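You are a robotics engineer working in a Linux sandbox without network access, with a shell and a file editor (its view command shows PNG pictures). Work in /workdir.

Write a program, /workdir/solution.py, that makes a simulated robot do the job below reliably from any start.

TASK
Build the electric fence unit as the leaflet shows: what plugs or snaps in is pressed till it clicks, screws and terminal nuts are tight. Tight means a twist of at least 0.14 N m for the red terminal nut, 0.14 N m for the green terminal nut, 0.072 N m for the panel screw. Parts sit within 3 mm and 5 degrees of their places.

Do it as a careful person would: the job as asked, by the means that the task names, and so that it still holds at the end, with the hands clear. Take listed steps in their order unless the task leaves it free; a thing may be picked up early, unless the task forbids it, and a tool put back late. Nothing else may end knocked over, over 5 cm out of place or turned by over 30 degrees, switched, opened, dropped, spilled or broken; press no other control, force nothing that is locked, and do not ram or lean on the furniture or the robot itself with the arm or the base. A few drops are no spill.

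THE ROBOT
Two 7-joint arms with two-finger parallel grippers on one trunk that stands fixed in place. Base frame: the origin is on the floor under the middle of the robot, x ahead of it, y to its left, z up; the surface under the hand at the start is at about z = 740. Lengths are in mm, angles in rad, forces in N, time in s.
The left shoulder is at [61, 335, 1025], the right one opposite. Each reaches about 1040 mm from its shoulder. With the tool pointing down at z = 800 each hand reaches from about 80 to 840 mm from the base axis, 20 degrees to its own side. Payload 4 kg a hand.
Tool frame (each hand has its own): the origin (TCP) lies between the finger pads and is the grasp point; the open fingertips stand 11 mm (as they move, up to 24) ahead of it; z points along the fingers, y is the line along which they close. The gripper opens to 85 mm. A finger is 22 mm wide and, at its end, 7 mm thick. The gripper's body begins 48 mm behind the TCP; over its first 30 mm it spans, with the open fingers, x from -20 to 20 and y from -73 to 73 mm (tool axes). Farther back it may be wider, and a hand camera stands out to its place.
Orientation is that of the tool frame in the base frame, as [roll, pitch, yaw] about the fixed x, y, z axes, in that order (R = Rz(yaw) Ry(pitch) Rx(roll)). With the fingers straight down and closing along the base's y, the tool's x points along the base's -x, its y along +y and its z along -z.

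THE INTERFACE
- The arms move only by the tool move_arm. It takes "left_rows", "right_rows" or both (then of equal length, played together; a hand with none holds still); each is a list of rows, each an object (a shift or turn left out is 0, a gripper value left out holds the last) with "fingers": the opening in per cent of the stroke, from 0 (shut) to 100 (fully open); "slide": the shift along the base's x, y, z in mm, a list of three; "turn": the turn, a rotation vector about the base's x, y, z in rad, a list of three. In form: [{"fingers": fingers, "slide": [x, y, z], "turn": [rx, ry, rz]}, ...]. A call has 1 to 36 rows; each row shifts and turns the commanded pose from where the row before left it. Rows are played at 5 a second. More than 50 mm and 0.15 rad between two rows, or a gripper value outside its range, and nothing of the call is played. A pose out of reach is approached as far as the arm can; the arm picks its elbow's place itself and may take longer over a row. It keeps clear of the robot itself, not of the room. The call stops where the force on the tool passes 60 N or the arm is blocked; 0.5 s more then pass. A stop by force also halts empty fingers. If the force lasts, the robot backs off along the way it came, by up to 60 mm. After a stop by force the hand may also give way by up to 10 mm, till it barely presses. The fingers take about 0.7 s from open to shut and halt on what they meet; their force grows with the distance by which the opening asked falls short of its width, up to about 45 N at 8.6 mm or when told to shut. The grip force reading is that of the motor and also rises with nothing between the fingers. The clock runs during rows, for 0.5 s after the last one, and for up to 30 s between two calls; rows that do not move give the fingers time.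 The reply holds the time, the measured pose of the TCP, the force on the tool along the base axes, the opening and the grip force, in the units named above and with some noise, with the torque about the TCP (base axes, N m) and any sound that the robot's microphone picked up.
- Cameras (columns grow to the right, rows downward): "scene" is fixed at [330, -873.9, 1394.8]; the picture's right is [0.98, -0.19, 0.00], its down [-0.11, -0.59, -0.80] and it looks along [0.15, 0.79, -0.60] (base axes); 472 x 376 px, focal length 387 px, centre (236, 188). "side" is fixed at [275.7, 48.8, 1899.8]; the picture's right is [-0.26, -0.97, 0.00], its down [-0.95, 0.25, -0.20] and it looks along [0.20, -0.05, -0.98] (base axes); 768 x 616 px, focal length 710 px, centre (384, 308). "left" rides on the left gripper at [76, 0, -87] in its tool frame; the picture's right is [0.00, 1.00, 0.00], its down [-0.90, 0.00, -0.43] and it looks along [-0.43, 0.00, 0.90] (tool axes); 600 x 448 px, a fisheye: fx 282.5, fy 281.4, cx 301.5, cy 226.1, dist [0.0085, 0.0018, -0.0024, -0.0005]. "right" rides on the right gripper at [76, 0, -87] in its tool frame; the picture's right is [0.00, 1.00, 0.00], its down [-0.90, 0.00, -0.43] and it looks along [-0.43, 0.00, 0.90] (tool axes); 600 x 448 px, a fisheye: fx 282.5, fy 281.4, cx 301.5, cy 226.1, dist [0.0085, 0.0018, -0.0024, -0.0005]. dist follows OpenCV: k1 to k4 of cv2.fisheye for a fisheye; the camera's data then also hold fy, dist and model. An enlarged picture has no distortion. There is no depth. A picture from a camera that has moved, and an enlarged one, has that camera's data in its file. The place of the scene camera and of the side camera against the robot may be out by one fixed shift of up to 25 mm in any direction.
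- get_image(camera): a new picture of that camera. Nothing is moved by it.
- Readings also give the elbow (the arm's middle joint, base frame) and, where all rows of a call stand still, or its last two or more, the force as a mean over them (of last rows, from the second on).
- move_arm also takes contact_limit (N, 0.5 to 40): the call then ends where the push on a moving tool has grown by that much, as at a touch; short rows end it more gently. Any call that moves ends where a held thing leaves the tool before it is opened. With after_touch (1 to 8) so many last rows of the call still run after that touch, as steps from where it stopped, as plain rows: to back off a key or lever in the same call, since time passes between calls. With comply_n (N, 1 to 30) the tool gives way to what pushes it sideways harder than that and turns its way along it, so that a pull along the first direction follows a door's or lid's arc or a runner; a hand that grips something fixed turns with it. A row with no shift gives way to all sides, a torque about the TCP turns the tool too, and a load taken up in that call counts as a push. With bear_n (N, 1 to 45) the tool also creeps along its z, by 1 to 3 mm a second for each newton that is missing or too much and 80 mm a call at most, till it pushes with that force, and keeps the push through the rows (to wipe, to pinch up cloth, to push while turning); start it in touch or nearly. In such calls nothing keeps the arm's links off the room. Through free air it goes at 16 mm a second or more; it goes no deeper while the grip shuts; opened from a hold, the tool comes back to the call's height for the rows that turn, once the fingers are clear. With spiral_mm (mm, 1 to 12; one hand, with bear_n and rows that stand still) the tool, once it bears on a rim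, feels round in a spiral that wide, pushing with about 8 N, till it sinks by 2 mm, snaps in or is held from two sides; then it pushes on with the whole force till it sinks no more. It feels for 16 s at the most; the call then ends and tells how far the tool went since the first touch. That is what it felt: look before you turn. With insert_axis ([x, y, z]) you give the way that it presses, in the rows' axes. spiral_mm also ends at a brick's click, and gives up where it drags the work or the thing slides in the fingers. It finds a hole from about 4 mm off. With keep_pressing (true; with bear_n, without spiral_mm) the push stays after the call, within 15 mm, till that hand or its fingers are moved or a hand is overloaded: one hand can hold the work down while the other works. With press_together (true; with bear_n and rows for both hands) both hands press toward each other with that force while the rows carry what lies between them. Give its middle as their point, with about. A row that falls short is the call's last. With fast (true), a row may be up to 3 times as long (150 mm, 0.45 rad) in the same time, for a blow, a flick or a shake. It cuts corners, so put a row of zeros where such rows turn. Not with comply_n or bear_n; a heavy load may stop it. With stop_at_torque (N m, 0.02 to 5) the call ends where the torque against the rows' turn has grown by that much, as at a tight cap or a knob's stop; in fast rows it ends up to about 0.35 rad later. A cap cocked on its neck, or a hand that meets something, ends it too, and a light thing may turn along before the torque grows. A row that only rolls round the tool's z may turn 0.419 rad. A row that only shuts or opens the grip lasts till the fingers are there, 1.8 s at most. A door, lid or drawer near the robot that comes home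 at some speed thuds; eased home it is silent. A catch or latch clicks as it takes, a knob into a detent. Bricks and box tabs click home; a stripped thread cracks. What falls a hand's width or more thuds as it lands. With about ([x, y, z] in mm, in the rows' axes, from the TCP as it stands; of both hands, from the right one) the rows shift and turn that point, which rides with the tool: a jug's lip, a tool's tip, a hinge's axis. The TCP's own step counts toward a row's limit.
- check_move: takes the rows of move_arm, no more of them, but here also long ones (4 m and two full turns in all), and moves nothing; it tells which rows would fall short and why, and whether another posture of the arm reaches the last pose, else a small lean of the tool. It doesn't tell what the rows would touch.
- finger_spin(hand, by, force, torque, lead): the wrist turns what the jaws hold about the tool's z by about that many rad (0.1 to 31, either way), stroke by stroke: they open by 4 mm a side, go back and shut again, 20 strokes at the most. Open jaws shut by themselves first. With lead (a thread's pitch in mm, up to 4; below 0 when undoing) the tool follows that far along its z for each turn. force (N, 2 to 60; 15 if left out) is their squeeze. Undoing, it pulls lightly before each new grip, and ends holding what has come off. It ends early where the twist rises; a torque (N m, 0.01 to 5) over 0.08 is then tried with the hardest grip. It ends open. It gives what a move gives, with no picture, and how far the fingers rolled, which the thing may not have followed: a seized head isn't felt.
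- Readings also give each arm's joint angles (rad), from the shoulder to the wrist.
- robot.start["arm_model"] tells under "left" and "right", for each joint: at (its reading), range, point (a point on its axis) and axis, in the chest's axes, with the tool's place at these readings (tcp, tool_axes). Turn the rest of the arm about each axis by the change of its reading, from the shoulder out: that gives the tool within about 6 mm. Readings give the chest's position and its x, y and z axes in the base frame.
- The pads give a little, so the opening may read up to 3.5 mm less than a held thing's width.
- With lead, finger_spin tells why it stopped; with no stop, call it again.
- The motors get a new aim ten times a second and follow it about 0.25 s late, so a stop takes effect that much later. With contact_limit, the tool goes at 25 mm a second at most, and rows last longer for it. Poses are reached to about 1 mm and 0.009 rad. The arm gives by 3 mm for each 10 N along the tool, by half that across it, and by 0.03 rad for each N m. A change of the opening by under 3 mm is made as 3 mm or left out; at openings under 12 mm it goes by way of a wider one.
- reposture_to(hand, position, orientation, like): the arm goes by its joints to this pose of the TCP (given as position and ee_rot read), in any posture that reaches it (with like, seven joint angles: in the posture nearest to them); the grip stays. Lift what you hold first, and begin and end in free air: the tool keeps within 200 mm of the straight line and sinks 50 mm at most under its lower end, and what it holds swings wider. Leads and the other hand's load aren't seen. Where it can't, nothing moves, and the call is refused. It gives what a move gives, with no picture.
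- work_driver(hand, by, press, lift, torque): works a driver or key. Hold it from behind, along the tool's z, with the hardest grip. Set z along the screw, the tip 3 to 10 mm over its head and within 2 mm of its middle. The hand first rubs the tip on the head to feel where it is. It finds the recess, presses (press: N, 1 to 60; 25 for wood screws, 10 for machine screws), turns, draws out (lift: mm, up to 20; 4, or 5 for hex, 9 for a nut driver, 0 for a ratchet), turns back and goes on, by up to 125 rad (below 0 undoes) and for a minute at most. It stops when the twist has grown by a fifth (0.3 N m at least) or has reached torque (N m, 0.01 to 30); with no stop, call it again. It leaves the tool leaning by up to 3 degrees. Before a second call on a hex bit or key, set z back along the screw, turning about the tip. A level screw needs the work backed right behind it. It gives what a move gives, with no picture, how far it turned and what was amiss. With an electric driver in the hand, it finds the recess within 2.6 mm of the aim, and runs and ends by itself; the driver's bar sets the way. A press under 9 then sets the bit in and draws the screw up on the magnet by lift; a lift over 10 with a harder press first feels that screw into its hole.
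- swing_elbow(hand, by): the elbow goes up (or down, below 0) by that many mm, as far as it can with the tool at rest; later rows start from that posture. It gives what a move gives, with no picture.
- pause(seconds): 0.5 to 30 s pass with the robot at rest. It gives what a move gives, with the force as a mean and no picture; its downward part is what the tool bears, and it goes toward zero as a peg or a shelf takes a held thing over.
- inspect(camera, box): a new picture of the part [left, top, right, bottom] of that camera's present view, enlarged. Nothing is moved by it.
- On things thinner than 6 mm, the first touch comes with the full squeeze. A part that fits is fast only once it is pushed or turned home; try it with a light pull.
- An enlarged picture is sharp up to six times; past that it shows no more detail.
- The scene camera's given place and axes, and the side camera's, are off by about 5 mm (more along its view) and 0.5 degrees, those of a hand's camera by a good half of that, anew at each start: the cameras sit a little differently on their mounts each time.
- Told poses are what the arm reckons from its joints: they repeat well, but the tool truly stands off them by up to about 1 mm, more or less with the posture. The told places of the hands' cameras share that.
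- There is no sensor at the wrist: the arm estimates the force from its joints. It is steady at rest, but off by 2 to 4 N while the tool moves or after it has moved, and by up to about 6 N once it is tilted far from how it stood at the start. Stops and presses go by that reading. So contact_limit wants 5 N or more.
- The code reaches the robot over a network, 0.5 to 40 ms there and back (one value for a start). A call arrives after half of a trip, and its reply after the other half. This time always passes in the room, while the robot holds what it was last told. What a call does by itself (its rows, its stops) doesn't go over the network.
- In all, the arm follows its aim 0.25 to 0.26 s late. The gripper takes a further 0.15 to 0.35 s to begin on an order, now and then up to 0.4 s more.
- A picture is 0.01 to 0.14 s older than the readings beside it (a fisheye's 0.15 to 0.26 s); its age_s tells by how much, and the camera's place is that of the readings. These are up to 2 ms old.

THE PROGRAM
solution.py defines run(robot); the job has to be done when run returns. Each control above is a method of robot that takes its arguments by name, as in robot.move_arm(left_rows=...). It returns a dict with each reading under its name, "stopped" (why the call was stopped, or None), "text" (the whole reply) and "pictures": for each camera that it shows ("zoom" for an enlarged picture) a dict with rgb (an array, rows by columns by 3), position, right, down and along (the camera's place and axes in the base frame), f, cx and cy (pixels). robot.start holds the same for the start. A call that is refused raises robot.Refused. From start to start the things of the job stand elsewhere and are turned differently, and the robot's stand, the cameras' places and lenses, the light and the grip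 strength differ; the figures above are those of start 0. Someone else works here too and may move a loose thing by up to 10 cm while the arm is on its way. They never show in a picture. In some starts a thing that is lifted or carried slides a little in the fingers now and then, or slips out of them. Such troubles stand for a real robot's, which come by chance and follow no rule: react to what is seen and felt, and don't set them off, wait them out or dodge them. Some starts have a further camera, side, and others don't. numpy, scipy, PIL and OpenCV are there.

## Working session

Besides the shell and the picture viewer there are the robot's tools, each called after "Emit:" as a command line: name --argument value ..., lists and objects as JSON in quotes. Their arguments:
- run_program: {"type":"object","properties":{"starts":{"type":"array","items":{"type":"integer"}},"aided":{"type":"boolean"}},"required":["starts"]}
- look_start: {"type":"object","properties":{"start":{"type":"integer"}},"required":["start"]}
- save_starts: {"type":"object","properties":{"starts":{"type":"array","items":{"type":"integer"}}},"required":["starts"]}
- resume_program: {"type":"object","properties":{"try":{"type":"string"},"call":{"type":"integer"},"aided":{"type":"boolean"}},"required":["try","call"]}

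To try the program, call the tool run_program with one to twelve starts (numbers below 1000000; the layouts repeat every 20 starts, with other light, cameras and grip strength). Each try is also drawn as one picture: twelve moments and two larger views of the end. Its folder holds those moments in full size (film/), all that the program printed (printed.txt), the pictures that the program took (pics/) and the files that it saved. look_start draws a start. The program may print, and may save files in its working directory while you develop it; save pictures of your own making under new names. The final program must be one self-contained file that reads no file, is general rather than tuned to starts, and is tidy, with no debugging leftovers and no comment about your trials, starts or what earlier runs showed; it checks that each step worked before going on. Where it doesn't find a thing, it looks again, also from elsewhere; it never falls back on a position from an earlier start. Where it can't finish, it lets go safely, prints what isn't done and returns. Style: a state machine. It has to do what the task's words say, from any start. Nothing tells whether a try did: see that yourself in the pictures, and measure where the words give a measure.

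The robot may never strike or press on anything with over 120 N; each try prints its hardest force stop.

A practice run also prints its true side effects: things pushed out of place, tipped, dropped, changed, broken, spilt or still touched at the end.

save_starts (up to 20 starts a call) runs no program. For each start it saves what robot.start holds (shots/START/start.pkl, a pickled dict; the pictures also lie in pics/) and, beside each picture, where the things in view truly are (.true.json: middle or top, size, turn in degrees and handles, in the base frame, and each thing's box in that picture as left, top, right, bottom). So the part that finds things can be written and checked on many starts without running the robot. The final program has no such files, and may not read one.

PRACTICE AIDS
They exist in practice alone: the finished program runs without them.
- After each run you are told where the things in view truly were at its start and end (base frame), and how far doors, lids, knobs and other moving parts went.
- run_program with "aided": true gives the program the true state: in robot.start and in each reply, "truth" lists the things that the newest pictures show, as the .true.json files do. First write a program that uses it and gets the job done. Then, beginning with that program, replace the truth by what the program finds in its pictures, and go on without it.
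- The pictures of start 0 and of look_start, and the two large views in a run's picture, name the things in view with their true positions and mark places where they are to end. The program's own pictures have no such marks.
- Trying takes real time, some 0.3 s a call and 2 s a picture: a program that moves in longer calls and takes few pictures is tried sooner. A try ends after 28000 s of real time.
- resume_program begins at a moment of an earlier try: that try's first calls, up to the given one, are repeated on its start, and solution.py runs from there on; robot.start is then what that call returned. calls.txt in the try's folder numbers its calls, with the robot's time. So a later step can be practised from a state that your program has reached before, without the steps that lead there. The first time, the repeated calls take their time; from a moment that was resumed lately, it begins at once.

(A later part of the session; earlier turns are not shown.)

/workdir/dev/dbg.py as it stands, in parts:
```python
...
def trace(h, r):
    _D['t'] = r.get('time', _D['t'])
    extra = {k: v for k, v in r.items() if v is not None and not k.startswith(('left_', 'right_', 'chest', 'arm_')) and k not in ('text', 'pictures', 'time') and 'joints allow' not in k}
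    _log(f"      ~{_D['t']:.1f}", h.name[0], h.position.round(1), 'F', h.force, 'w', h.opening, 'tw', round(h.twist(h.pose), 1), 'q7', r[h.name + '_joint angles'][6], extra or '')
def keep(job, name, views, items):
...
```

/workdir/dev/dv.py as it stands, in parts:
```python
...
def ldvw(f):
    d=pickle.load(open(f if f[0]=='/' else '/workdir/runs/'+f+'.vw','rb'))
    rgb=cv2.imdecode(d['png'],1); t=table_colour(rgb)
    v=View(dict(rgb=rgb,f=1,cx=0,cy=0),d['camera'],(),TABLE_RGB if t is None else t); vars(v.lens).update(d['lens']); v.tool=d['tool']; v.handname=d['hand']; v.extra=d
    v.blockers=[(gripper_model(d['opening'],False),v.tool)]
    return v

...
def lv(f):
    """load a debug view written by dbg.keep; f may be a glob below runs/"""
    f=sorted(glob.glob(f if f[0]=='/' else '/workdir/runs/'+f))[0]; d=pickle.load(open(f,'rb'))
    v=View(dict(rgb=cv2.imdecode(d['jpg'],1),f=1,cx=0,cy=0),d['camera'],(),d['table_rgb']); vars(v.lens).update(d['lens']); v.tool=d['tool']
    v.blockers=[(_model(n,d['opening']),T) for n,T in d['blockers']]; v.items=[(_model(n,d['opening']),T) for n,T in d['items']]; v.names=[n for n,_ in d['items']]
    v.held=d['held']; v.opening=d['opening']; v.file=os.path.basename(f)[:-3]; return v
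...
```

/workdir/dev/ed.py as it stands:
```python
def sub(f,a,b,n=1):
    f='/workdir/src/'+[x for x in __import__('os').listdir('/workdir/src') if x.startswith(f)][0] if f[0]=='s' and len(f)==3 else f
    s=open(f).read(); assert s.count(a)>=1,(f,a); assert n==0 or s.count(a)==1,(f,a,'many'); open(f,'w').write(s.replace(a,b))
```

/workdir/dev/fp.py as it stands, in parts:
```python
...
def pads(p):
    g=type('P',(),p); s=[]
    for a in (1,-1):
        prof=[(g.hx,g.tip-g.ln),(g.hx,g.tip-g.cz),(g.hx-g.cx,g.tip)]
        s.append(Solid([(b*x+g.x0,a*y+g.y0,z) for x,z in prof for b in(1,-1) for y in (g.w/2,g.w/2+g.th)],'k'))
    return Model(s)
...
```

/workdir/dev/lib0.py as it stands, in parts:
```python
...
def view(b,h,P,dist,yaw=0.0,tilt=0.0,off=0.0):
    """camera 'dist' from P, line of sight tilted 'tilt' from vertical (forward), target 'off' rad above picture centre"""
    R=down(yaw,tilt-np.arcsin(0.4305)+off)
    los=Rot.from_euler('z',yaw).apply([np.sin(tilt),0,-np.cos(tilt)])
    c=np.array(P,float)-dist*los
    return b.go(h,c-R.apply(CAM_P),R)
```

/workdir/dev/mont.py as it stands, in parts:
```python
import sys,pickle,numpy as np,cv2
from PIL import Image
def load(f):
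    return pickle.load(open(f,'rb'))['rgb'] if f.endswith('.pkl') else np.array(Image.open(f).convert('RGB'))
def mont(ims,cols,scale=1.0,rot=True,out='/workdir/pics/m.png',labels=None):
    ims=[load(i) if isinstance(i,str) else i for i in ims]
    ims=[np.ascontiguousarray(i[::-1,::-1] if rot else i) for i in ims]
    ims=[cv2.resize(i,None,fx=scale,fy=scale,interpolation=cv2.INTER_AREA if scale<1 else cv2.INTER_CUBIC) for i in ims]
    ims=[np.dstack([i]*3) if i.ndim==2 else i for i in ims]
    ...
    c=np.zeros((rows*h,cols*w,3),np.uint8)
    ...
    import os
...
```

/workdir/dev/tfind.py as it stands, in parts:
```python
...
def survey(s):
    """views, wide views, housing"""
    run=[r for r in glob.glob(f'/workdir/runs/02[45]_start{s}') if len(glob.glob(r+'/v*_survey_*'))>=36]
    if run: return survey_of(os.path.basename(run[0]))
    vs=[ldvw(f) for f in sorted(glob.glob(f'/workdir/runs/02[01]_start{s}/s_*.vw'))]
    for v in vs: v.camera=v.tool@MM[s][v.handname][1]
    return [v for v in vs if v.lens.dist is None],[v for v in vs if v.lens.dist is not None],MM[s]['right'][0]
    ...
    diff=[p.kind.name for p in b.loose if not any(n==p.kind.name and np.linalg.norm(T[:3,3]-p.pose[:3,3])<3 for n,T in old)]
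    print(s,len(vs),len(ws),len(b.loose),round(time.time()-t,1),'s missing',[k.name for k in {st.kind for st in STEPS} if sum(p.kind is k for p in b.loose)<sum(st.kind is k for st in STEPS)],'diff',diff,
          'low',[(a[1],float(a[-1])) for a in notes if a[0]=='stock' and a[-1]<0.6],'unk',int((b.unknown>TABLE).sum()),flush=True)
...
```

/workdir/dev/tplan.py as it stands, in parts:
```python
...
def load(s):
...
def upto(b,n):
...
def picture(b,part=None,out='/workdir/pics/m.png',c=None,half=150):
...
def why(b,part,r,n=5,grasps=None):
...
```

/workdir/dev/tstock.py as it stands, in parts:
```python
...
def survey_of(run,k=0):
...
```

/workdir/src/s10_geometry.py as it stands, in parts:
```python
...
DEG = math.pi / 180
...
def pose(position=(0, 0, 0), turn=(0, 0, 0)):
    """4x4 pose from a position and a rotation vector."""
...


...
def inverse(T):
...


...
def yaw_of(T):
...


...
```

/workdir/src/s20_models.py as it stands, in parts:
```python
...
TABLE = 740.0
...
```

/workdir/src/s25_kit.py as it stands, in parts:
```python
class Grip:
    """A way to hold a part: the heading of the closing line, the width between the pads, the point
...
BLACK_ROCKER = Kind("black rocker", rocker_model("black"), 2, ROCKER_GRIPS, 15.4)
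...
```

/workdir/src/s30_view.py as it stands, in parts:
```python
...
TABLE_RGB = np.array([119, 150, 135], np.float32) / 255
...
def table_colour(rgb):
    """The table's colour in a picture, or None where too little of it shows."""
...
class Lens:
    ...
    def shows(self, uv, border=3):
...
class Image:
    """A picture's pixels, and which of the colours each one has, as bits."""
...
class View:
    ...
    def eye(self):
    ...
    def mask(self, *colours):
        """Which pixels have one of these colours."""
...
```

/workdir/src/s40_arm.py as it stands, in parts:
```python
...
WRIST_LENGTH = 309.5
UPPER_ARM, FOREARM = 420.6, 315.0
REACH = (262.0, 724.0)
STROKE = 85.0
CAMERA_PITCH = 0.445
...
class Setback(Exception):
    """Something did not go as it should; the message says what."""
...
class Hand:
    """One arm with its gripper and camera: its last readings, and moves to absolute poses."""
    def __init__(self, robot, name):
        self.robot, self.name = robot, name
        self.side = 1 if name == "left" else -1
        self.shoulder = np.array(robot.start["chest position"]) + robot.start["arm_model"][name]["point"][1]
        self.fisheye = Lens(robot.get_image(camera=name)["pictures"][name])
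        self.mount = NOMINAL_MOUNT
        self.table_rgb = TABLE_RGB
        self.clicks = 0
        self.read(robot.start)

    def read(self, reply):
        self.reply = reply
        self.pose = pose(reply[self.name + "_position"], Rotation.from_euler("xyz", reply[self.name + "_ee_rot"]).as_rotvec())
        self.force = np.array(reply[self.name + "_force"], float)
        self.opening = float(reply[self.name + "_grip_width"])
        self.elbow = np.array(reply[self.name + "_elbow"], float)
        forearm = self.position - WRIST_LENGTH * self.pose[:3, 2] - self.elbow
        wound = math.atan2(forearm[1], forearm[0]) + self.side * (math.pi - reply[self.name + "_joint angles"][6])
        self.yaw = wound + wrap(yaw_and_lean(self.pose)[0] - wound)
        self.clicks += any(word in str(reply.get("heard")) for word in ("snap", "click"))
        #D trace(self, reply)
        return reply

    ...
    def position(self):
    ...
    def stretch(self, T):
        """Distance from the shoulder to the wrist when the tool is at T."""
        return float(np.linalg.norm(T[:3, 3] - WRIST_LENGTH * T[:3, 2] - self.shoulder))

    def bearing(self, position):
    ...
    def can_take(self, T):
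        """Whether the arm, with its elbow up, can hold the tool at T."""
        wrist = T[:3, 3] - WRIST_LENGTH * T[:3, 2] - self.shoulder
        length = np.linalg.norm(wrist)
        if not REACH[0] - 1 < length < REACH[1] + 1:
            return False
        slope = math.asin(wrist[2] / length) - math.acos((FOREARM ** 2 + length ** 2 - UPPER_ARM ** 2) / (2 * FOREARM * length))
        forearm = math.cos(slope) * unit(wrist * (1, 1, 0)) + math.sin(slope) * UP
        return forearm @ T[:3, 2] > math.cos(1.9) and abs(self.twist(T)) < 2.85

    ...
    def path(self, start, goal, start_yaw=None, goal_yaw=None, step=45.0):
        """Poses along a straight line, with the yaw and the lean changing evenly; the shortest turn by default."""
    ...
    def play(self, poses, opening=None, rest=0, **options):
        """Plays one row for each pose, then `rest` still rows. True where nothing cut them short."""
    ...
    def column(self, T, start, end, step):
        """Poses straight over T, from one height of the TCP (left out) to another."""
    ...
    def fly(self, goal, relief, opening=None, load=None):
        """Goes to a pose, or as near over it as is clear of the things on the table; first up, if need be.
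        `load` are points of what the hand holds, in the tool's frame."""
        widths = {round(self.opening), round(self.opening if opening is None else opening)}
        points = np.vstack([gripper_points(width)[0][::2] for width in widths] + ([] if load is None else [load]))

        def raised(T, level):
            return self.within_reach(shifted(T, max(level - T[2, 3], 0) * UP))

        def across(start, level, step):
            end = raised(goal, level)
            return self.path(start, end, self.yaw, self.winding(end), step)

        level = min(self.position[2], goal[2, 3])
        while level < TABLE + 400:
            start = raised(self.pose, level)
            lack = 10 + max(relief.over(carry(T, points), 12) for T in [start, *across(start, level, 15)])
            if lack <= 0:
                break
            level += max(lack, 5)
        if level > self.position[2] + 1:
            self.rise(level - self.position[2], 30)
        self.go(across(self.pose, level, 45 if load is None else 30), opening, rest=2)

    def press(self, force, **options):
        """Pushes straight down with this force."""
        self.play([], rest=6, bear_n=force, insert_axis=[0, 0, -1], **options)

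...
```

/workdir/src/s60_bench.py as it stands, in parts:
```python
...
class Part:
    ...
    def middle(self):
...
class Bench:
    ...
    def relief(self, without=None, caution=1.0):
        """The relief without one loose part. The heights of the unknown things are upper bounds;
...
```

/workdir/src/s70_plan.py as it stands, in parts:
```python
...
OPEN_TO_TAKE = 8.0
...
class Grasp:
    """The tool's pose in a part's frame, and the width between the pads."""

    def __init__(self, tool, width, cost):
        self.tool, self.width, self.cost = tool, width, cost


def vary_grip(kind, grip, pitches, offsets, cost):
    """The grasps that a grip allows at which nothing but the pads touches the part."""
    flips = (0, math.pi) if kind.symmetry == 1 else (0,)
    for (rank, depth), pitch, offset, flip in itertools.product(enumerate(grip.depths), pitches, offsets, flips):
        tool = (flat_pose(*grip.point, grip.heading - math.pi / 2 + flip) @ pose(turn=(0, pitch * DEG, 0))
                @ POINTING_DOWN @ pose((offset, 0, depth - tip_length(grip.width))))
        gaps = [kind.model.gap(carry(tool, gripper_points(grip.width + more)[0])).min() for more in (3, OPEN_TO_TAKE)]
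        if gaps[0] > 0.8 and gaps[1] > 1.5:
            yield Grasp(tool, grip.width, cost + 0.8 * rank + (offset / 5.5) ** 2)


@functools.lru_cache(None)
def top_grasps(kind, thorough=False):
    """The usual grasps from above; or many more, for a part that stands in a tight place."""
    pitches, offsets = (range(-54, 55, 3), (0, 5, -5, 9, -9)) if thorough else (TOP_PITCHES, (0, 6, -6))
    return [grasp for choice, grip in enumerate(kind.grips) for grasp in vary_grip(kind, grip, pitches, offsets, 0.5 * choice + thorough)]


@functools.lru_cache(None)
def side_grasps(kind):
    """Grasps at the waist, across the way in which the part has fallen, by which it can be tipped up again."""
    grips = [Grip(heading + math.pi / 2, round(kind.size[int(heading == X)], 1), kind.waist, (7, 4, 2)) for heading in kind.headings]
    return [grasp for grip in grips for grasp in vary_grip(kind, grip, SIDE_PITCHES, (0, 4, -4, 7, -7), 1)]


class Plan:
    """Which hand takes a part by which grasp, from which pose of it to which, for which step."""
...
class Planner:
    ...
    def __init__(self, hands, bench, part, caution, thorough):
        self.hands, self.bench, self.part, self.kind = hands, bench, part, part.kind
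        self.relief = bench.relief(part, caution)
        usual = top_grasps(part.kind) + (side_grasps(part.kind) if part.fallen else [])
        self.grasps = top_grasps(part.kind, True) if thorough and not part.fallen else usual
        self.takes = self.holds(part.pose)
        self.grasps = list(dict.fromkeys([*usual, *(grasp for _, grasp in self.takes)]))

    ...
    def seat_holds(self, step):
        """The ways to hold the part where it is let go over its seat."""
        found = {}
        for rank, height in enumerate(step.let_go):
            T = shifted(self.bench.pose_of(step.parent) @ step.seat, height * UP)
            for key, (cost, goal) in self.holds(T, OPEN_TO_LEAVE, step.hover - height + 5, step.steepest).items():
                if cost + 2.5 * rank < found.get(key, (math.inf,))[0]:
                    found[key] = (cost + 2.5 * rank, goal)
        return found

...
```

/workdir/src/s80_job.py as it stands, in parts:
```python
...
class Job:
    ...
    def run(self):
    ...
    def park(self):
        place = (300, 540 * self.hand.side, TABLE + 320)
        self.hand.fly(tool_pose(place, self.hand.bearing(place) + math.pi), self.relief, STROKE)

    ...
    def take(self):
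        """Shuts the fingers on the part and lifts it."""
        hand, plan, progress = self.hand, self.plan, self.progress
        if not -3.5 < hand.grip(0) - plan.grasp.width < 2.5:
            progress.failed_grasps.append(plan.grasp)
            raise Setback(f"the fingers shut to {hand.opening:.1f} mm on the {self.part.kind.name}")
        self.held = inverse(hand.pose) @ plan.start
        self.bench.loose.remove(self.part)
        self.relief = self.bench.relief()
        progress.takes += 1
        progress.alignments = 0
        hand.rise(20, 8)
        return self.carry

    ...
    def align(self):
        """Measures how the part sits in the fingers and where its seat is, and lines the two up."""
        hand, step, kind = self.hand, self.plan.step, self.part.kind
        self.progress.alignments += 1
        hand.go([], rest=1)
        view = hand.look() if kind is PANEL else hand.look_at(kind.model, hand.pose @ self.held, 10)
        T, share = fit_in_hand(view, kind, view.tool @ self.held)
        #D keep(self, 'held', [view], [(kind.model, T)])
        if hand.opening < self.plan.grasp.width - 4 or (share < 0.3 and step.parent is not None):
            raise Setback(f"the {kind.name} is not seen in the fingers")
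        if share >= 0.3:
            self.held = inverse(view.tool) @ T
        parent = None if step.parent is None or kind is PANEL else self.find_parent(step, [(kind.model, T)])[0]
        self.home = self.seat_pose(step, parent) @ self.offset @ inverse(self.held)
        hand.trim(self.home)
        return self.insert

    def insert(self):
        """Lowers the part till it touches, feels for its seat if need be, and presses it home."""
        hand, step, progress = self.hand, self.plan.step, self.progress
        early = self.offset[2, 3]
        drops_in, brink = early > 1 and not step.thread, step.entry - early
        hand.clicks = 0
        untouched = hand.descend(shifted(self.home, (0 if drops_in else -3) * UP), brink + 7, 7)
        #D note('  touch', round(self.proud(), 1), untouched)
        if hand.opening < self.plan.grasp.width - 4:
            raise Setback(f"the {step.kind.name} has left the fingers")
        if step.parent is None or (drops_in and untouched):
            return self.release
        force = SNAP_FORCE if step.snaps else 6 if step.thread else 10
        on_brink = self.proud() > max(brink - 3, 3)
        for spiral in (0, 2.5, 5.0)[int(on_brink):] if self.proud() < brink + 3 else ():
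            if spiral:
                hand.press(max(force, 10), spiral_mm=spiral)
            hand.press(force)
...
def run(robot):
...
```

```bash
cd /workdir && cat dev/ed.py
python3 - <<'E'
import sys; sys.path.insert(0,'dev')
from ed import sub
sub('s40','''        self.clicks = 0
        self.read(robot.start)
''','''        self.clicks = 0
        self.tangled = False
        self.read(robot.start)
''')
sub('s40','''        forearm = self.position - WRIST_LENGTH * self.pose[:3, 2] - self.elbow
        wound = math.atan2(forearm[1], forearm[0]) + self.side * (math.pi - reply[self.name + "_joint angles"][6])
''','''        joints = reply[self.name + "_joint angles"]
        self.tangled |= np.abs(joints[:5:2]).max() > 2.3 or "at its end" in reply.get("text", "")
        forearm = self.position - WRIST_LENGTH * self.pose[:3, 2] - self.elbow
        wound = math.atan2(forearm[1], forearm[0]) + self.side * (math.pi - joints[6])
''')
sub('s40','''        """Distance from the shoulder to the wrist when the tool is at T."""
        return float(np.linalg.norm(T[:3, 3] - WRIST_LENGTH * T[:3, 2] - self.shoulder))
''','''        """Distance from the shoulder to the wrist when the tool is at T. It counts for less where the
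        upper arm would stand nearly upright, as the shoulder's joints wind up there."""
        x, y, z = T[:3, 3] - WRIST_LENGTH * T[:3, 2] - self.shoulder
        room = math.dist((math.hypot(x, y), z), HIGHEST_ELBOW) - FOREARM
        return min(math.hypot(x, y, z), REACH[0] + 4 * room)
''')
sub('s40','''REACH = (262.0, 724.0)
''','''HIGHEST_ELBOW = (50.0, 417.6)
REACH = (262.0, 724.0)
''')
sub('s40','''        if not REACH[0] - 1 < length < REACH[1] + 1:
''','''        if not REACH[0] - 1 < self.stretch(T) < REACH[1] + 1:
''')
sub('s40','''        widths = {round(self.opening)''','''        if self.tangled:
            self.unwind()
        widths = {round(self.opening)''')
sub('s40','''    def press(self, force, **options):''','''    def unwind(self):
        """Goes up into free air, and there into a posture in which each joint has room."""
        height = TABLE + 350
        self.play(self.column(self.pose, self.position[2], max(self.position[2], height - 10) + 10, 30))
        if self.position[2] > TABLE + 250:
            self.read(self.robot.reposture_to(hand=self.name, position=[480, self.shoulder[1], height],
                                              orientation=[math.pi, 0, 0], like=[0, 0.25, 0, 1.45, 0, 1.45, 0]))
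        self.tangled = False

    def press(self, force, **options):''')
sub('s80','place = (300, 540 * self.hand.side, TABLE + 320)','place = (330, 600 * self.hand.side, TABLE + 300)')
# skewed grasps
sub('s70','''    """The tool's pose in a part's frame, and the width between the pads."""

    def __init__(self, tool, width, cost):
        self.tool, self.width, self.cost = tool, width, cost


def vary_grip(kind, grip, pitches, offsets, cost):''','''    """The tool's pose in a part's frame, the width between the pads, and how much of that may be lost
    as the part turns between them."""

    def __init__(self, tool, width, give, cost):
        self.tool, self.width, self.give, self.cost = tool, width, give, cost

    def fits(self, opening):
        return -4 - self.give < opening - self.width < 2.5


def vary_grip(kind, grip, pitches, offsets, cost, give=0.0):''')
sub('s70','yield Grasp(tool, grip.width, cost','yield Grasp(tool, grip.width, give, cost')
sub('s70','''@functools.lru_cache(None)
def side_grasps(kind):''','''@functools.lru_cache(None)
def skew_grasps(kind):
    """Grasps from above, across a part's corners: good enough to lift it out of a tight place."""
    grip, grasps = kind.grips[0], []
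    upper = kind.model.corners[kind.model.corners[:, 2] > grip.point[2] - grip.depths[0]]
    for heading in np.delete(np.arange(12), [0, 6]) * math.pi / 12 if kind.symmetry == 2 else ():
        width = round(np.ptp(upper[:, :2] @ (math.cos(heading), math.sin(heading))), 1)
        if width + OPEN_TO_TAKE < STROKE:
            skewed = Grip(heading, width, grip.point[2], grip.depths[:2])
            grasps += vary_grip(kind, skewed, range(-52, 53, 4), (0, 6, -6), 3, max(width - min(grip.width for grip in kind.grips), 1))
    return grasps


@functools.lru_cache(None)
def side_grasps(kind):''')
sub('s70','self.grasps = top_grasps(part.kind, True) if thorough','self.grasps = top_grasps(part.kind, True) + skew_grasps(part.kind) if thorough')
sub('s70','''                if cost + 2.5 * rank < found.get(key, (math.inf,))[0]:''','''                if not key[1].give and cost + 2.5 * rank < found.get(key, (math.inf,))[0]:''')
sub('s80','if not -3.5 < hand.grip(0) - plan.grasp.width < 2.5:','if not plan.grasp.fits(hand.grip(0)):')
sub('s80','if hand.opening < self.plan.grasp.width - 4 or (share','if not self.plan.grasp.fits(hand.opening) or (share')
sub('s80','''        if hand.opening < self.plan.grasp.width - 4:
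            raise Setback(f"the {step.kind.name} has left''','''        if not self.plan.grasp.fits(hand.opening):
            raise Setback(f"the {step.kind.name} has left''')
sub('s80','''        if share >= 0.3:
            self.held = inverse(view.tool) @ T''','''        if share >= 0.3 and not self.plan.grasp.give:
            self.held = inverse(view.tool) @ T''')
E
sed -i "s/'q7', r\[h.name + '_joint angles'\]\[6\]/'q', np.array(r[h.name + '_joint angles']).round(1)/" dev/dbg.py
sed -i "s#runs/02\[45\]_start{s}') if#runs/02[4-9]_start{s}')+glob.glob(f'/workdir/runs/0[3-9]?_start{s}') if#" dev/tfind.py
(python3 dev/tfind.py 51 52 57 46 61 > /tmp/a.txt 2>&1 & python3 dev/tfind.py 62 49 47 48 34 >/tmp/b.txt 2>&1; wait; cat /tmp/a.txt /tmp/b.txt); grep -h "stock" runs/026_start4[6-9]/log.txt runs/026_start[56]*/log.txt | wc -l
```

```text
def sub(f,a,b,n=1):
    f='/workdir/src/'+[x for x in __import__('os').listdir('/workdir/src') if x.startswith(f)][0] if f[0]=='s' and len(f)==3 else f
    s=open(f).read(); assert s.count(a)>=1,(f,a); assert n==0 or s.count(a)==1,(f,a,'many'); open(f,'w').write(s.replace(a,b))
51 18 18 17 24.8 s missing ['board', 'panel', 'battery'] diff ['red nut', 'yellow fuse', 'black rocker', 'green nut', 'red fuse', 'screw', 'relay', 'transformer', 'knob', 'black rocker', 'capacitor', 'black rocker', 'siren', 'screw', 'lamp', 'red rocker', 'display'] low [] unk 10421
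52 18 18 20 24.3 s missing [] diff ['panel', 'red fuse', 'relay', 'battery', 'black rocker', 'capacitor', 'yellow fuse', 'display', 'black rocker', 'transformer', 'red nut', 'lamp', 'siren', 'green nut', 'knob', 'screw', 'board', 'black rocker', 'red rocker', 'screw'] low [] unk 16481
57 18 18 18 22.7 s missing ['board', 'battery'] diff ['panel', 'green nut', 'relay', 'red fuse', 'red nut', 'capacitor', 'transformer', 'black rocker', 'yellow fuse', 'black rocker', 'siren', 'screw', 'red rocker', 'knob', 'display', 'lamp', 'black rocker', 'screw'] low [] unk 10382
46 18 18 20 25.2 s missing [] diff ['panel', 'knob', 'red nut', 'green nut', 'yellow fuse', 'black rocker', 'display', 'lamp', 'red fuse', 'transformer', 'battery', 'relay', 'black rocker', 'capacitor', 'siren', 'screw', 'black rocker', 'board', 'red rocker', 'screw'] low [] unk 15523
61 18 18 20 26.1 s missing [] diff ['panel', 'battery', 'black rocker', 'green nut', 'transformer', 'relay', 'red nut', 'black rocker', 'display', 'lamp', 'yellow fuse', 'siren', 'screw', 'capacitor', 'knob', 'board', 'red fuse', 'black rocker', 'screw', 'red rocker'] low [] unk 16206
62 18 18 20 26.2 s missing [] diff ['panel', 'green nut', 'knob', 'yellow fuse', 'transformer', 'red fuse', 'battery', 'black rocker', 'display', 'relay', 'red nut', 'siren', 'capacitor', 'black rocker', 'black rocker', 'screw', 'red rocker', 'screw', 'lamp', 'board'] low [] unk 17855
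49 18 18 20 28.5 s missing [] diff ['panel', 'relay', 'red fuse', 'green nut', 'knob', 'red nut', 'display', 'capacitor', 'yellow fuse', 'battery', 'siren', 'transformer', 'black rocker', 'black rocker', 'red rocker', 'screw', 'board', 'black rocker', 'lamp', 'screw'] low [] unk 16820
47 18 18 20 26.5 s missing [] diff ['panel', 'green nut', 'battery', 'transformer', 'capacitor', 'yellow fuse', 'knob', 'red fuse', 'display', 'black rocker', 'black rocker', 'screw', 'relay', 'red nut', 'siren', 'black rocker', 'red rocker', 'board', 'screw', 'lamp'] low [] unk 18554
48 18 18 20 25.7 s missing [] diff ['panel', 'relay', 'red nut', 'green nut', 'battery', 'red fuse', 'black rocker', 'capacitor', 'black rocker', 'yellow fuse', 'transformer', 'black rocker', 'lamp', 'screw', 'knob', 'screw', 'siren', 'display', 'board', 'red rocker'] low [] unk 17268
34 18 18 20 21.6 s missing [] diff [] low [] unk 15981
167
```

```bash
cd /workdir && grep -v "      ~" runs/026_start51/log.txt | head -12 | cut -c1-150; grep -v "      ~" runs/026_start57/log.txt | head -8 | cut -c1-150; cat dev/sv.py dev/tstock.py; sed -n 1,125p src/s30_view.py
```

```text
0 == locate transformer
15 housing (array([586.68, -48.45, 742.83]), -0.1690635780113018) 0.6413043478260869
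15 == calibrate transformer
29 calibrated [590.12 -50.29 740.07] -0.10931426351410292 [ 76.85   2.55 -85.67] 0.24
54 calibrated [589.61 -49.72 739.96] 0.2182597912794912 [ 76.52   0.05 -88.64] 0.26
54 == survey transformer
97 stock green nut [ 480.6  -539.31  739.83] 0 0 0.89
97 stock red fuse [ 415.35 -274.9   748.39] 0 0 0.88
97 stock red nut [ 509.63 -243.93  739.98] 0 0 0.87
97 stock yellow fuse [ 415.31 -314.5   748.57] 1 0 0.86
97 stock relay [ 543.43 -318.6   739.85] 19 0 0.86
97 stock black rocker [ 523.07 -420.68  739.21] 157 0 0.85
0 == locate transformer
12 housing (array([689.33, 101.11, 742.68]), -0.3382144207527907) 0.6744186046511628
12 == calibrate transformer
26 calibrated [690.09 100.06 740.16] 0.013858718448575487 [ 73.81   1.03 -78.85] 0.19
52 calibrated [689.44  99.88 739.99] -0.053308789494999176 [ 77.1   -0.7  -89.08] 1.04
52 == survey transformer
98 stock relay [ 573.11 -372.1   739.47] 62 0 0.89
98 stock capacitor [737.99 -95.84 739.81] 8 0 0.89
"""sv.py RUNDIR cols size n1 n2 ... [-n] : montage of debug views"""
from dv import *
a=[x for x in sys.argv[1:] if x!='-n']
show([f'{a[0]}/v{int(n):03d}_*' for n in a[3:]],int(a[1]),int(a[2]),'-n' not in sys.argv)
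"""tstock.py RUNDIR first_view_no [nfitted]: take stock offline from a saved survey"""
from dv import *
import resource,time,zlib
def rss(): return resource.getrusage(resource.RUSAGE_SELF).ru_maxrss//1024
def survey_of(run,k=0):
    fs=sorted(glob.glob(f'/workdir/runs/{run}/v*_survey_*'))[36*k:36*k+36]
    vs=[lv(f) for f in fs]
    H=lv(sorted(glob.glob(f'/workdir/runs/{run}/v*_calib_*'))[-1]).items[0][1]
    return vs[:18],vs[18:],H
if __name__=='__main__':
    print('base',rss())
    vs,ws,H=survey_of(sys.argv[1]); print('loaded',rss())
    b=Bench(); b.housing=H; t=time.process_time()
    b.take_stock(vs,ws,[s.kind for s in STEPS]); print('stock',len(b.loose),rss(),round(time.process_time()-t,1))
    r=b.relief(); [r.over(np.zeros((1,3)),m) for m in (1,3,6,12)]; print('relief',rss())
    for p in b.loose: print(p.kind.name,p.pose[:3,3],end='; ')
    print((b.unknown>TABLE).sum(), b.unknown.sum(dtype=float))
# ----------------------------------------------------------------------------
# Pictures, and fitting models to their edges
# ----------------------------------------------------------------------------

EDGE_NOISE = 1.5
TABLE_RGB = np.array([119, 150, 135], np.float32) / 255
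# Ranges of hue, saturation and value, once the picture is balanced on the table's green.
COLOURS = {
    "table": [(128, 175, 0.125, 0.29, 0.2, 9)],
    "wood": [(15, 43, 0.17, 0.58, 0.15, 9)],
    "red": [(-25, 16, 0.28, 1, 0.15, 9)],
    "orange": [(16, 38, 0.55, 1, 0.35, 9), (16, 56, 0.3, 1, 0.62, 9)],
    "amber": [(33, 56, 0.55, 1, 0.4, 9), (36, 70, 0.28, 1, 0.62, 9)],
    "gold": [(30, 66, 0.3, 1, 0.3, 9)],
    "yellow": [(42, 72, 0.48, 1, 0.3, 9), (44, 76, 0.28, 1, 0.62, 9)],
    "green": [(75, 148, 0.28, 1, 0.2, 9), (75, 134, 0.17, 1, 0.2, 9)],
    "blue": [(200, 235, 0.4, 1, 0.2, 9)],
    "black": [(-60, 300, 0, 0.16, 0, 0.54), (-60, 300, 0, 0.5, 0, 0.22)],
    "grey": [(-60, 300, 0, 0.125, 0.42, 9)],
    "white": [(-60, 300, 0, 0.125, 0.3, 9)],
    "metal": [(-60, 300, 0, 0.135, 0, 9)],
}
GLARE = ((246, 150, 0), (255, 255, 200))
COLOUR_BITS = {name: 1 << k for k, name in enumerate(COLOURS)}
COLOUR_BITS["ground"] = COLOUR_BITS["table"] | COLOUR_BITS["wood"]


def table_colour(rgb):
    """The table's colour in a picture, or None where too little of it shows."""
    pixels = rgb[::4, ::4].reshape(1, -1, 3).astype(np.float32) / 255
    hue, saturation, value = cv2.cvtColor(pixels, cv2.COLOR_RGB2HSV)[0].T
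    green = (hue > 95) & (hue < 185) & (saturation > 0.115) & (saturation < 0.34) & (value > 0.15)
    return np.median(pixels[0, green], 0) if green.mean() > 0.15 else None


class Lens:
    """A camera's projection. Pixel places are array indices."""

    def __init__(self, picture):
        self.f = np.array([picture["f"], picture.get("fy", picture["f"])], float)
        self.centre = np.array([picture["cx"], picture["cy"]], float) - 0.5
        self.dist = picture.get("dist")
        self.size = np.array(picture["rgb"].shape[1::-1])

    def bend(self, angle):
        k, a2 = self.dist, angle * angle
        return angle * (1 + a2 * (k[0] + a2 * (k[1] + a2 * (k[2] + a2 * k[3]))))

    def project(self, p):
        if self.dist is None:
            return self.centre + self.f * p[..., :2] / np.maximum(p[..., 2:], 1e-3)
        r = np.linalg.norm(p[..., :2], axis=-1, keepdims=True) + 1e-9
        return self.centre + self.f * p[..., :2] / r * self.bend(np.arctan2(r, p[..., 2:]))

    def ray(self, uv):
        m = (np.asarray(uv, float) - self.centre) / self.f
        if self.dist is None:
            return unit(np.concatenate([m, np.ones_like(m[..., :1])], -1))
        r = np.linalg.norm(m, axis=-1, keepdims=True) + 1e-9
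        angle = r
        for _ in range(3):
            angle = angle + r - self.bend(angle)
        return np.concatenate([m / r * np.sin(angle), np.cos(angle)], -1)

    def shows(self, uv, border=3):
        inside = ((uv >= border) & (uv <= self.size - 1 - border)).all(-1)
        if self.dist is not None:
            inside &= np.linalg.norm((uv - self.centre) / self.f, axis=-1) < 1.03
        return inside


class Image:
    """A picture's pixels, and which of the colours each one has, as bits."""

    def __init__(self, rgb, table_rgb):
        self.rgb, self.table_rgb = np.asarray(rgb, np.uint8), table_rgb
        balanced = cv2.GaussianBlur(self.rgb.astype(np.float32), (0, 0), 0.7) * (TABLE_RGB / table_rgb / 255)
        hue, saturation, value = cv2.split(cv2.cvtColor(balanced, cv2.COLOR_RGB2HSV))
        hsv = cv2.merge([(hue + 60) % 360 - 60, saturation, value])
        self.colours = np.zeros(hue.shape, np.uint16)
        for name, ranges in COLOURS.items():
            self.colours[np.any([cv2.inRange(hsv, r[::2], r[1::2]) for r in ranges], 0)] |= COLOUR_BITS[name]
        self.colours[cv2.inRange(self.rgb, *GLARE) > 0] |= sum(COLOUR_BITS[name] for name in ("orange", "amber", "yellow"))

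    @functools.lru_cache(7)
    def slopes(self, blur):
        """The gradients of the three channels, along the columns and the rows."""
        soft = cv2.GaussianBlur(16 * np.sqrt(self.rgb.astype(np.float32) + 12), (0, 0), blur)
        return [cv2.Sobel(soft, cv2.CV_32F, dx, 1 - dx, ksize=1) / 2 for dx in (1, 0)]


class View:
    """A picture, the poses of its camera and of the tool, and the (model, pose) pairs that stand in its way."""

    def __init__(self, picture, camera, blockers=(), table_rgb=TABLE_RGB, tool=None):
        self.lens = Lens(picture)
        self.image = Image(picture["rgb"], table_rgb)
        self.camera, self.tool = camera, tool
        self.blockers = list(blockers)

    @property
    def eye(self):
        return self.camera[:3, 3]

    def project(self, points):
        return self.lens.project((points - self.eye) @ self.camera[:3, :3])

    def ray(self, uv):
        return self.lens.ray(uv) @ self.camera[:3, :3].T

    def on_level(self, uv, z):
        way = self.ray(uv)
        return self.eye + way * (z - self.eye[2]) / np.minimum(way[..., 2:], -1e-3)

    def mm_per_pixel(self, point):
        depth = (point - self.eye) @ self.camera[:3, 2] if self.lens.dist is None else np.linalg.norm(point - self.eye)
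        return max(depth, 1.0) / self.lens.f[0]

    def open_to(self, points, margin=1.0):
        """Which points are in the picture with no blocker before them."""
        free = self.lens.shows(self.project(points))
        for model, T in self.blockers:
            back = inverse(T)
            free[free] = ~model.hides(carry(back, self.eye), carry(back, points[free]), margin)
        return free
```

```bash
cd /workdir && ls runs/026_start51/*survey* | head -3; cd dev && python3 - <<'E'
from dv import *
from tstock import survey_of
ims=[]
for s in (51,57):
    vs,ws,H=survey_of(f'026_start{s}')
    for v in (vs[3],vs[5],vs[12]):
        print(s,v.eye.round(),(v.image.table_rgb*255).round(),table_colour(v.rgb), v.mask('ground').mean().round(2), np.median(v.rgb.reshape(-1,3),0))
        ims.append(cv2.resize(v.rgb,(400,400)))
import PIL.Image
PIL.Image.fromarray(np.vstack([np.hstack(ims[:3]),np.hstack(ims[3:])])).save('/workdir/pics/m.png')
E
```

```text
runs/026_start51/v011_survey_transformer.vw
runs/026_start51/v012_survey_transformer.vw
runs/026_start51/v013_survey_transformer.vw
51 [ 796.  187. 1111.] [119. 150. 135.] None 0.45 [112. 115.  93.]
51 [ 504.  170. 1107.] [119. 150. 135.] None 0.43 [113. 119.  93.]
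51 [ 807. -290. 1108.] [106. 128. 114.] [0.42 0.5  0.45] 0.53 [119. 138. 124.]
57 [ 848.  341. 1110.] [119. 150. 135.] None 0.51 [110. 115.  92.]
57 [ 608.  341. 1106.] [119. 150. 135.] None 0.42 [108. 113.  91.]
57 [ 833. -152. 1099.] [101. 120. 100.] [0.4  0.47 0.39] 0.62 [107. 125. 104.]
```

View /workdir/pics/m.png

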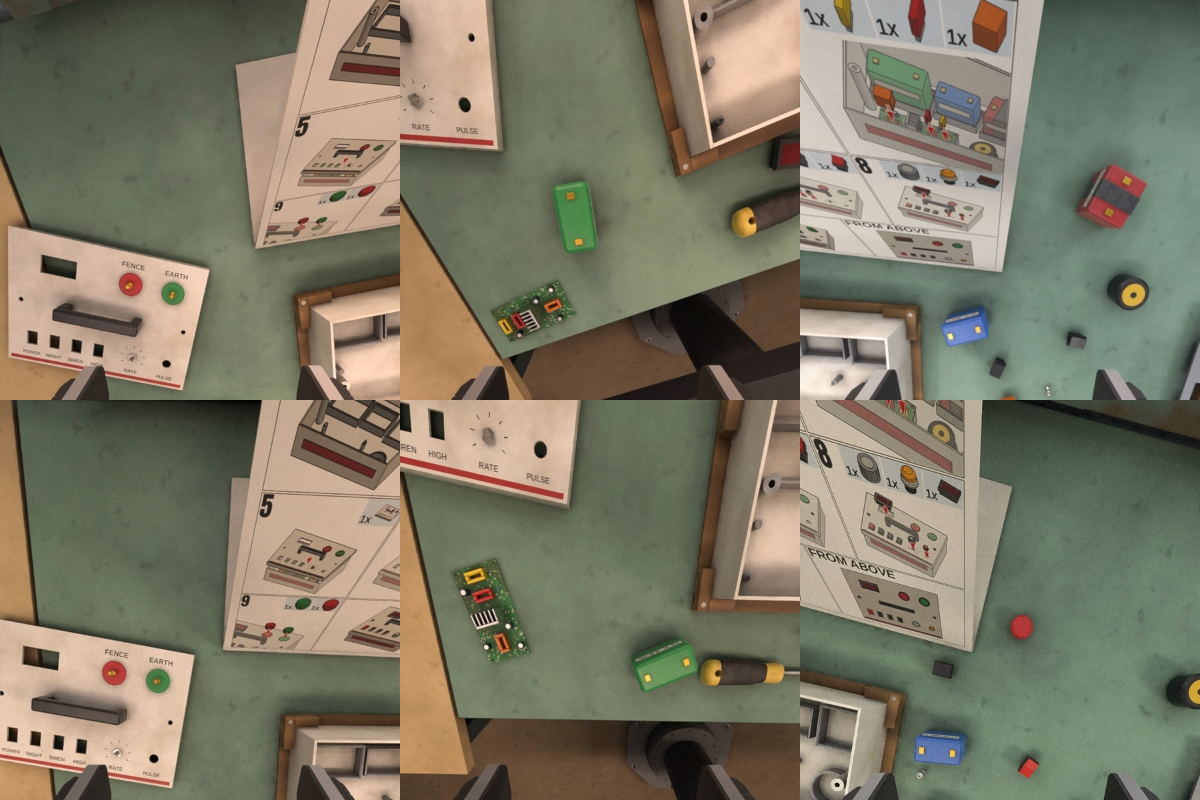

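```bash
cd /workdir/dev && python3 - <<'E'
from dv import *
import PIL.Image
rows=[]
def est(rgb):
    p=rgb[::4,::4].reshape(-1,3).astype(np.float32)+1
    h,s,v=cv2.cvtColor((p/256)[None],cv2.COLOR_RGB2HSV)[0].T
    g=(h>55)&(h<215)&(s>0.09)&(s<0.42)&(v>0.15)
    return np.median(p[g],0),g.mean()
for r in sorted(glob.glob('/workdir/runs/02[4-6]_start*')):
    fs=sorted(glob.glob(r+'/v*_survey_*'))
    if len(fs)<36: continue
    for name,idx in (('l',(2,3,4)),('r',(13,14,15))):
        c=np.median([est(lv(fs[i]).rgb)[0] for i in idx],0); rows.append((r[-2:]+name,c))
for r in sorted(glob.glob('/workdir/runs/02[01]_start*')):
    vs=[ldvw(f) for f in sorted(glob.glob(r+'/s_*.vw'))]
    for name in ('left','right'):
        c=np.median([est(v.rgb)[0] for v in vs if v.handname==name and v.lens.dist is None],0); rows.append((r[-2:]+name[0],c))
A=np.array([c for _,c in rows]); hs=cv2.cvtColor((A/256).astype(np.float32)[None],cv2.COLOR_RGB2HSV)[0]
lr,lb=np.log(A[:,0]/A[:,1]),np.log(A[:,2]/A[:,1])
print(len(A),'ln r/g',lr.mean().round(3),lr.std().round(3),lr.min().round(3),lr.max().round(3),'ln b/g',lb.mean().round(3),lb.std().round(3),lb.min().round(3),lb.max().round(3),'corr',np.corrcoef(lr,lb)[0,1].round(2))
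print('hue',np.sort(hs[:,0]).round()); print('sat',np.sort(hs[:,1]).round(2)); print('val',np.sort(hs[:,2]).round(2))
E
```

```text
56 ln r/g -0.208 0.04 -0.311 -0.069 ln b/g -0.127 0.037 -0.223 0.0 corr -0.74
hue [ 80.  87. 115. 119. 121. 122. 124. 129. 129. 130. 130. 130. 130. 132. 132. 133. 134. 135. 137. 138. 139. 139. 140. 140. 141. 141. 143. 143. 144. 145. 145. 145. 145. 145. 146. 146. 147. 147. 147.
 147. 148. 149. 149. 149. 150. 151. 151. 152. 152. 155. 156. 157. 158. 164. 165. 180.]
sat [0.15 0.16 0.16 0.16 0.16 0.16 0.16 0.17 0.17 0.17 0.17 0.17 0.17 0.17 0.17 0.17 0.18 0.18 0.18 0.18 0.18 0.18 0.19 0.19 0.19 0.19 0.19 0.19 0.19 0.19 0.19 0.19 0.19 0.19 0.19 0.2  0.2  0.2  0.2
 0.2  0.2  0.2  0.2  0.21 0.21 0.21 0.21 0.21 0.21 0.22 0.22 0.23 0.24 0.25 0.25 0.27]
val [0.36 0.39 0.39 0.39 0.41 0.41 0.41 0.42 0.43 0.44 0.45 0.45 0.45 0.45 0.45 0.46 0.46 0.46 0.47 0.47 0.48 0.48 0.48 0.48 0.48 0.5  0.5  0.5  0.51 0.51 0.51 0.52 0.52 0.52 0.52 0.52 0.53 0.53 0.54
 0.55 0.55 0.55 0.55 0.55 0.56 0.57 0.58 0.58 0.62 0.63 0.66 0.67 0.67 0.68 0.69 0.72]
```

```bash
cd /workdir && python3 - <<'E'
import sys; sys.path.insert(0,'dev')
from ed import sub
sub('s30','''    """The table's colour in a picture, or None where too little of it shows."""
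    pixels = rgb[::4, ::4].reshape(1, -1, 3).astype(np.float32) / 255
    hue, saturation, value = cv2.cvtColor(pixels, cv2.COLOR_RGB2HSV)[0].T
    green = (hue > 95) & (hue < 185) & (saturation > 0.115) & (saturation < 0.34) & (value > 0.15)
    return np.median(pixels[0, green], 0) if green.mean() > 0.15 else None
''','''    """The table's colour in a picture, whatever the camera's cast; None where too little of it shows."""
    pixels = (rgb[::4, ::4].reshape(-1, 3).astype(np.float32) + 0.5) / 255
    red, green, blue = np.log(pixels).T
    table = (np.abs(green - (red + blue) / 2 - 0.185) < 0.1) & (np.abs(red - blue + 0.08) < 0.4) & (pixels[:, 1] > 0.15)
    return np.median(pixels[table], 0) if table.mean() > 0.15 else None
''')
E
cd dev && cat dv.py | head -40; python3 - <<'E'
import re
s=open('tfind.py').read()
s=s.replace("""    if run: return survey_of(os.path.basename(run[0]))
""","""    if run:
        vs,ws,H=survey_of(os.path.basename(run[0])); last=TABLE_RGB
        for v in vs+ws:
            t=table_colour(v.rgb); last=last if t is None else t; v.image=Image(v.rgb,last)
        return vs,ws,H
""").replace("'diff',diff,","'diff',diff if old else '-',")
open('tfind.py','w').write(s)
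E
(python3 tfind.py 51 57 34 20 30 33 > /tmp/a.txt 2>&1 & python3 tfind.py 35 36 39 23 24 25 >/tmp/b.txt 2>&1; wait; cat /tmp/a.txt /tmp/b.txt)
```

```text
"""dev loader: exec the src modules, plus drawing helpers"""
import glob,pickle,sys,os
sys.path.insert(0,'/workdir/dev')
for f in sorted(glob.glob('/workdir/src/s*.py')):
    exec(compile(open(f).read(),f,'exec'),globals())
from mont import mont
View.rgb=property(lambda v:v.image.rgb)
np.set_printoptions(precision=2,suppress=True,linewidth=200)
_a=0.445
MOUNT0=np.eye(4); MOUNT0[:3,:3]=np.array([[0,1,0],[-np.cos(_a),0,-np.sin(_a)],[-np.sin(_a),0,np.cos(_a)]]).T; MOUNT0[:3,3]=(76.3,0,-87.4)
def told(p):
    T=np.eye(4); T[:3,:3]=Rotation.from_matrix(np.stack([p['right'],p['down'],p['along']],1)).as_matrix(); T[:3,3]=p['position']; return T
def draw(view,items,up=1,gamma=0.8,crop=None):
    im=(255*(view.rgb/255.)**gamma).astype(np.uint8)
    if up!=1: im=cv2.resize(im,None,fx=up,fy=up,interpolation=cv2.INTER_CUBIC)
    allu=[]
    for model,T in items:
        o=Outline(view,model,T,3.0/up*1.5)
        for u in o.uv:
            q=np.round((u+0.5)*up-0.5).astype(int); im[q[1],q[0]]=(255,0,255)
        allu.append((o.uv+.5)*up)
    if crop is not None and len(np.vstack(allu)):
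        u=np.vstack(allu); c=(u.min(0)+u.max(0))/2; x,y=np.clip(c-crop/2,0,np.array(im.shape[1::-1])-crop).astype(int); im=im[y:y+crop,x:x+crop]
    return im
def mount(pos,rv):
    M=pose(turn=np.array(rv)/1000)@MOUNT0; M[:3,3]=pos; return M
M0={'right':mount((75.7,0.8,-88.2),(-2.97,1.84,1.56)),'left':mount((75.6,0,-87.9),(-1.8,1.7,1.7))}
def v6(n,h):
    p=pickle.load(open(f'/workdir/runs/006_start0/{n}.pkl','rb')); tool=told(p)@inverse(MOUNT0)
    tool[:3,3]-={'right':(-.35,-.4,.3),'left':(-.75,-.8,-.45)}[h]
    return View(p,tool@M0[h])
def ortho_grid(v,T,hx,hy,z,res,step):
    X,Y=np.meshgrid(np.arange(hx,-hx,-res),np.arange(hy,-hy,-res),indexing='ij')
    im=sample(v.rgb,v.project(carry(T,np.stack([X,Y,0*X+z],-1)))).astype(np.uint8).copy()
    for a in np.arange(-(hx//step)*step,hx,step):
        r=min(int((hx-a)/res),len(im)-1); im[r,::5]=(255,0,255); cv2.putText(im,f'{a:g}',(0,r),0,0.35,(0,0,255))
    for a in np.arange(-(hy//step)*step,hy,step):
        c=min(int((hy-a)/res),im.shape[1]-1); im[::5,c]=(255,0,255); cv2.putText(im,f'{a:g}',(c,10),0,0.35,(0,0,255))
    return im
def ldpk(f):
51 18 18 20 22.4 s missing [] diff ['panel', 'battery', 'board'] low [] unk 13774
57 18 18 20 22.0 s missing [] diff ['panel', 'battery', 'board'] low [] unk 16985
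34 18 18 20 22.7 s missing [] diff [] low [] unk 15817
20 18 18 20 24.1 s missing [] diff [] low [] unk 13629
30 18 18 20 25.6 s missing [] diff [] low [] unk 15052
33 18 18 20 24.8 s missing [] diff [] low [] unk 15769
35 18 18 20 24.3 s missing [] diff [] low [] unk 15719
36 18 18 20 22.7 s missing [] diff [] low [] unk 16966
39 18 18 20 25.7 s missing [] diff [] low [] unk 18215
23 18 18 20 23.9 s missing [] diff [] low [] unk 12707
24 14 0 20 16.1 s missing [] diff [] low [] unk 6591
25 14 0 20 16.4 s missing [] diff [] low [] unk 7126
```

```bash
cd /workdir/dev && (timeout 560 python3 tplan.py 46 34 51 52 57 47 > /tmp/a.txt 2>&1 & timeout 560 python3 tplan.py 61 62 49 48 26 >/tmp/b.txt 2>&1; wait; cat /tmp/a.txt /tmp/b.txt)
```

```text
46 [691.  50.] capac:r12:30/30 black:NONE(0,35) black:r6:20/20>0,r3:6/6 black:r2:6/6>0,r1:0/0 displ:r2:6/6>0,l2:6/6
34 [690. -50.] trans:r13:30/30 panel:l1:0/0>0,l5:20/20 black:**r8:24/24>0,r1:0/0 knob:r6:30/30>0,r0:0/0
51 [590. -50.] 
52 [640. 100.] red r:r6:20/20>0,l1:0/0 displ:l5:20/20>0,l1:0/0
57 [689. 100.] capac:l13:30/30 siren:r11:20/20 relay:l9:30/30>0,l0:0/0 panel:l4:20/20>0,l1:0/0 red r:l7:30/30>0,l1:0/0 black:r4:20/20>0,r5:12/12 displ:l4:20/20>0,l1:0/0
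47 [541. 150.] 
61 [640. 100.] displ:l11:40/40>0,l1:0/0
62 [640.  50.] relay:r5:20/20>0,l0:0/0 displ:r0:0/0>0,l1:0/0
49 [640. 100.] black:l5:6/6>0,l1:0/0 lamp:r6:20/20>0,r0:0/0 displ:r1:6/6>0,l1:0/0
48 [691. 100.] capac:r7:30/30>0,l3:6/6 relay:l7:30/30>0,l0:0/0 screw:r8:30/30 red r:r4:20/20>0,l1:0/0
26 [690.  50.] capac:r12:30/30 black:NONE(0,35) black:r8:20/20>0,r3:6/6 black:r4:12/12>0,r1:0/0 displ:r2:6/6>0,l2:6/6
```

```bash
cd /workdir/dev && python3 - <<'E'
from tplan import *
b=load(46); upto(b,12)
part=min((p for p in b.loose if p.kind is BLACK_ROCKER),key=lambda p:np.linalg.norm(p.middle[:2]-(859,-3)))
print(part.middle,yaw_of(part.pose)/DEG)
r=b.relief(part,0.6)
why(b,part,r,6,skew_grasps(part.kind)); print(); why(b,part,r,4,top_grasps(part.kind,True))
import PIL.Image
PIL.Image.fromarray(cv2.resize(picture(b,part,half=200),None,fx=2,fy=2,interpolation=0)).save('/workdir/pics/m.png')
E
```

```text
[859.9   -3.39 751.59] 1.2930575311255457
    w23.2 lean[ -6.64 -27.19   0.  ] yaw166 ['l'] hit3.6 tool[-38.  42. -70.] at[-79.84 -23.74  82.42]
    w23.2 lean[ -6.64 -27.19   0.  ] yaw166 ['l'] hit4.5 tool[-38.  42. -70.] at[-79.39 -23.85  81.54]
    w23.2 lean[  7.85 -26.87   0.  ] yaw-164 ['r'] hit7.1 tool[-38. -42. -66.] at[-79.03  20.66  78.88]
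    w23.2 lean[  7.85 -26.87   0.  ] yaw-164 ['r'] hit8.0 tool[-38. -42. -66.] at[-78.58  20.8   78.  ]
    w27.0 lean[-13.46 -24.55   0.  ] yaw151 ['l'] hit10.9 tool[-38.  42. -62.] at[-79.87  -4.13  75.13]
    w27.0 lean[-13.46 -24.55   0.  ] yaw151 ['l'] hit11.8 tool[-38.  42. -62.] at[-79.46  -4.35  74.25]

    w18 lean[  0.67 -29.98   0.  ] yaw-179 ['r'] hit3.5 tool[-57. -30. -81.] at[-94.87  27.88  82.46]
    w18 lean[  0.67 -29.98   0.  ] yaw-179 ['r'] hit4.4 tool[-57. -30. -81.] at[-94.37  27.89  81.59]
    w18 lean[  0.67 -29.98   0.  ] yaw-179 ['r'] hit5.3 tool[-57. -30. -81.] at[-93.87  27.9   80.73]
    w18 lean[  0.67 -29.98   0.  ] yaw-179 ['r', 'l'] hit5.5 tool[-57. -30. -81.] at[-98.33  27.8   80.46]
```

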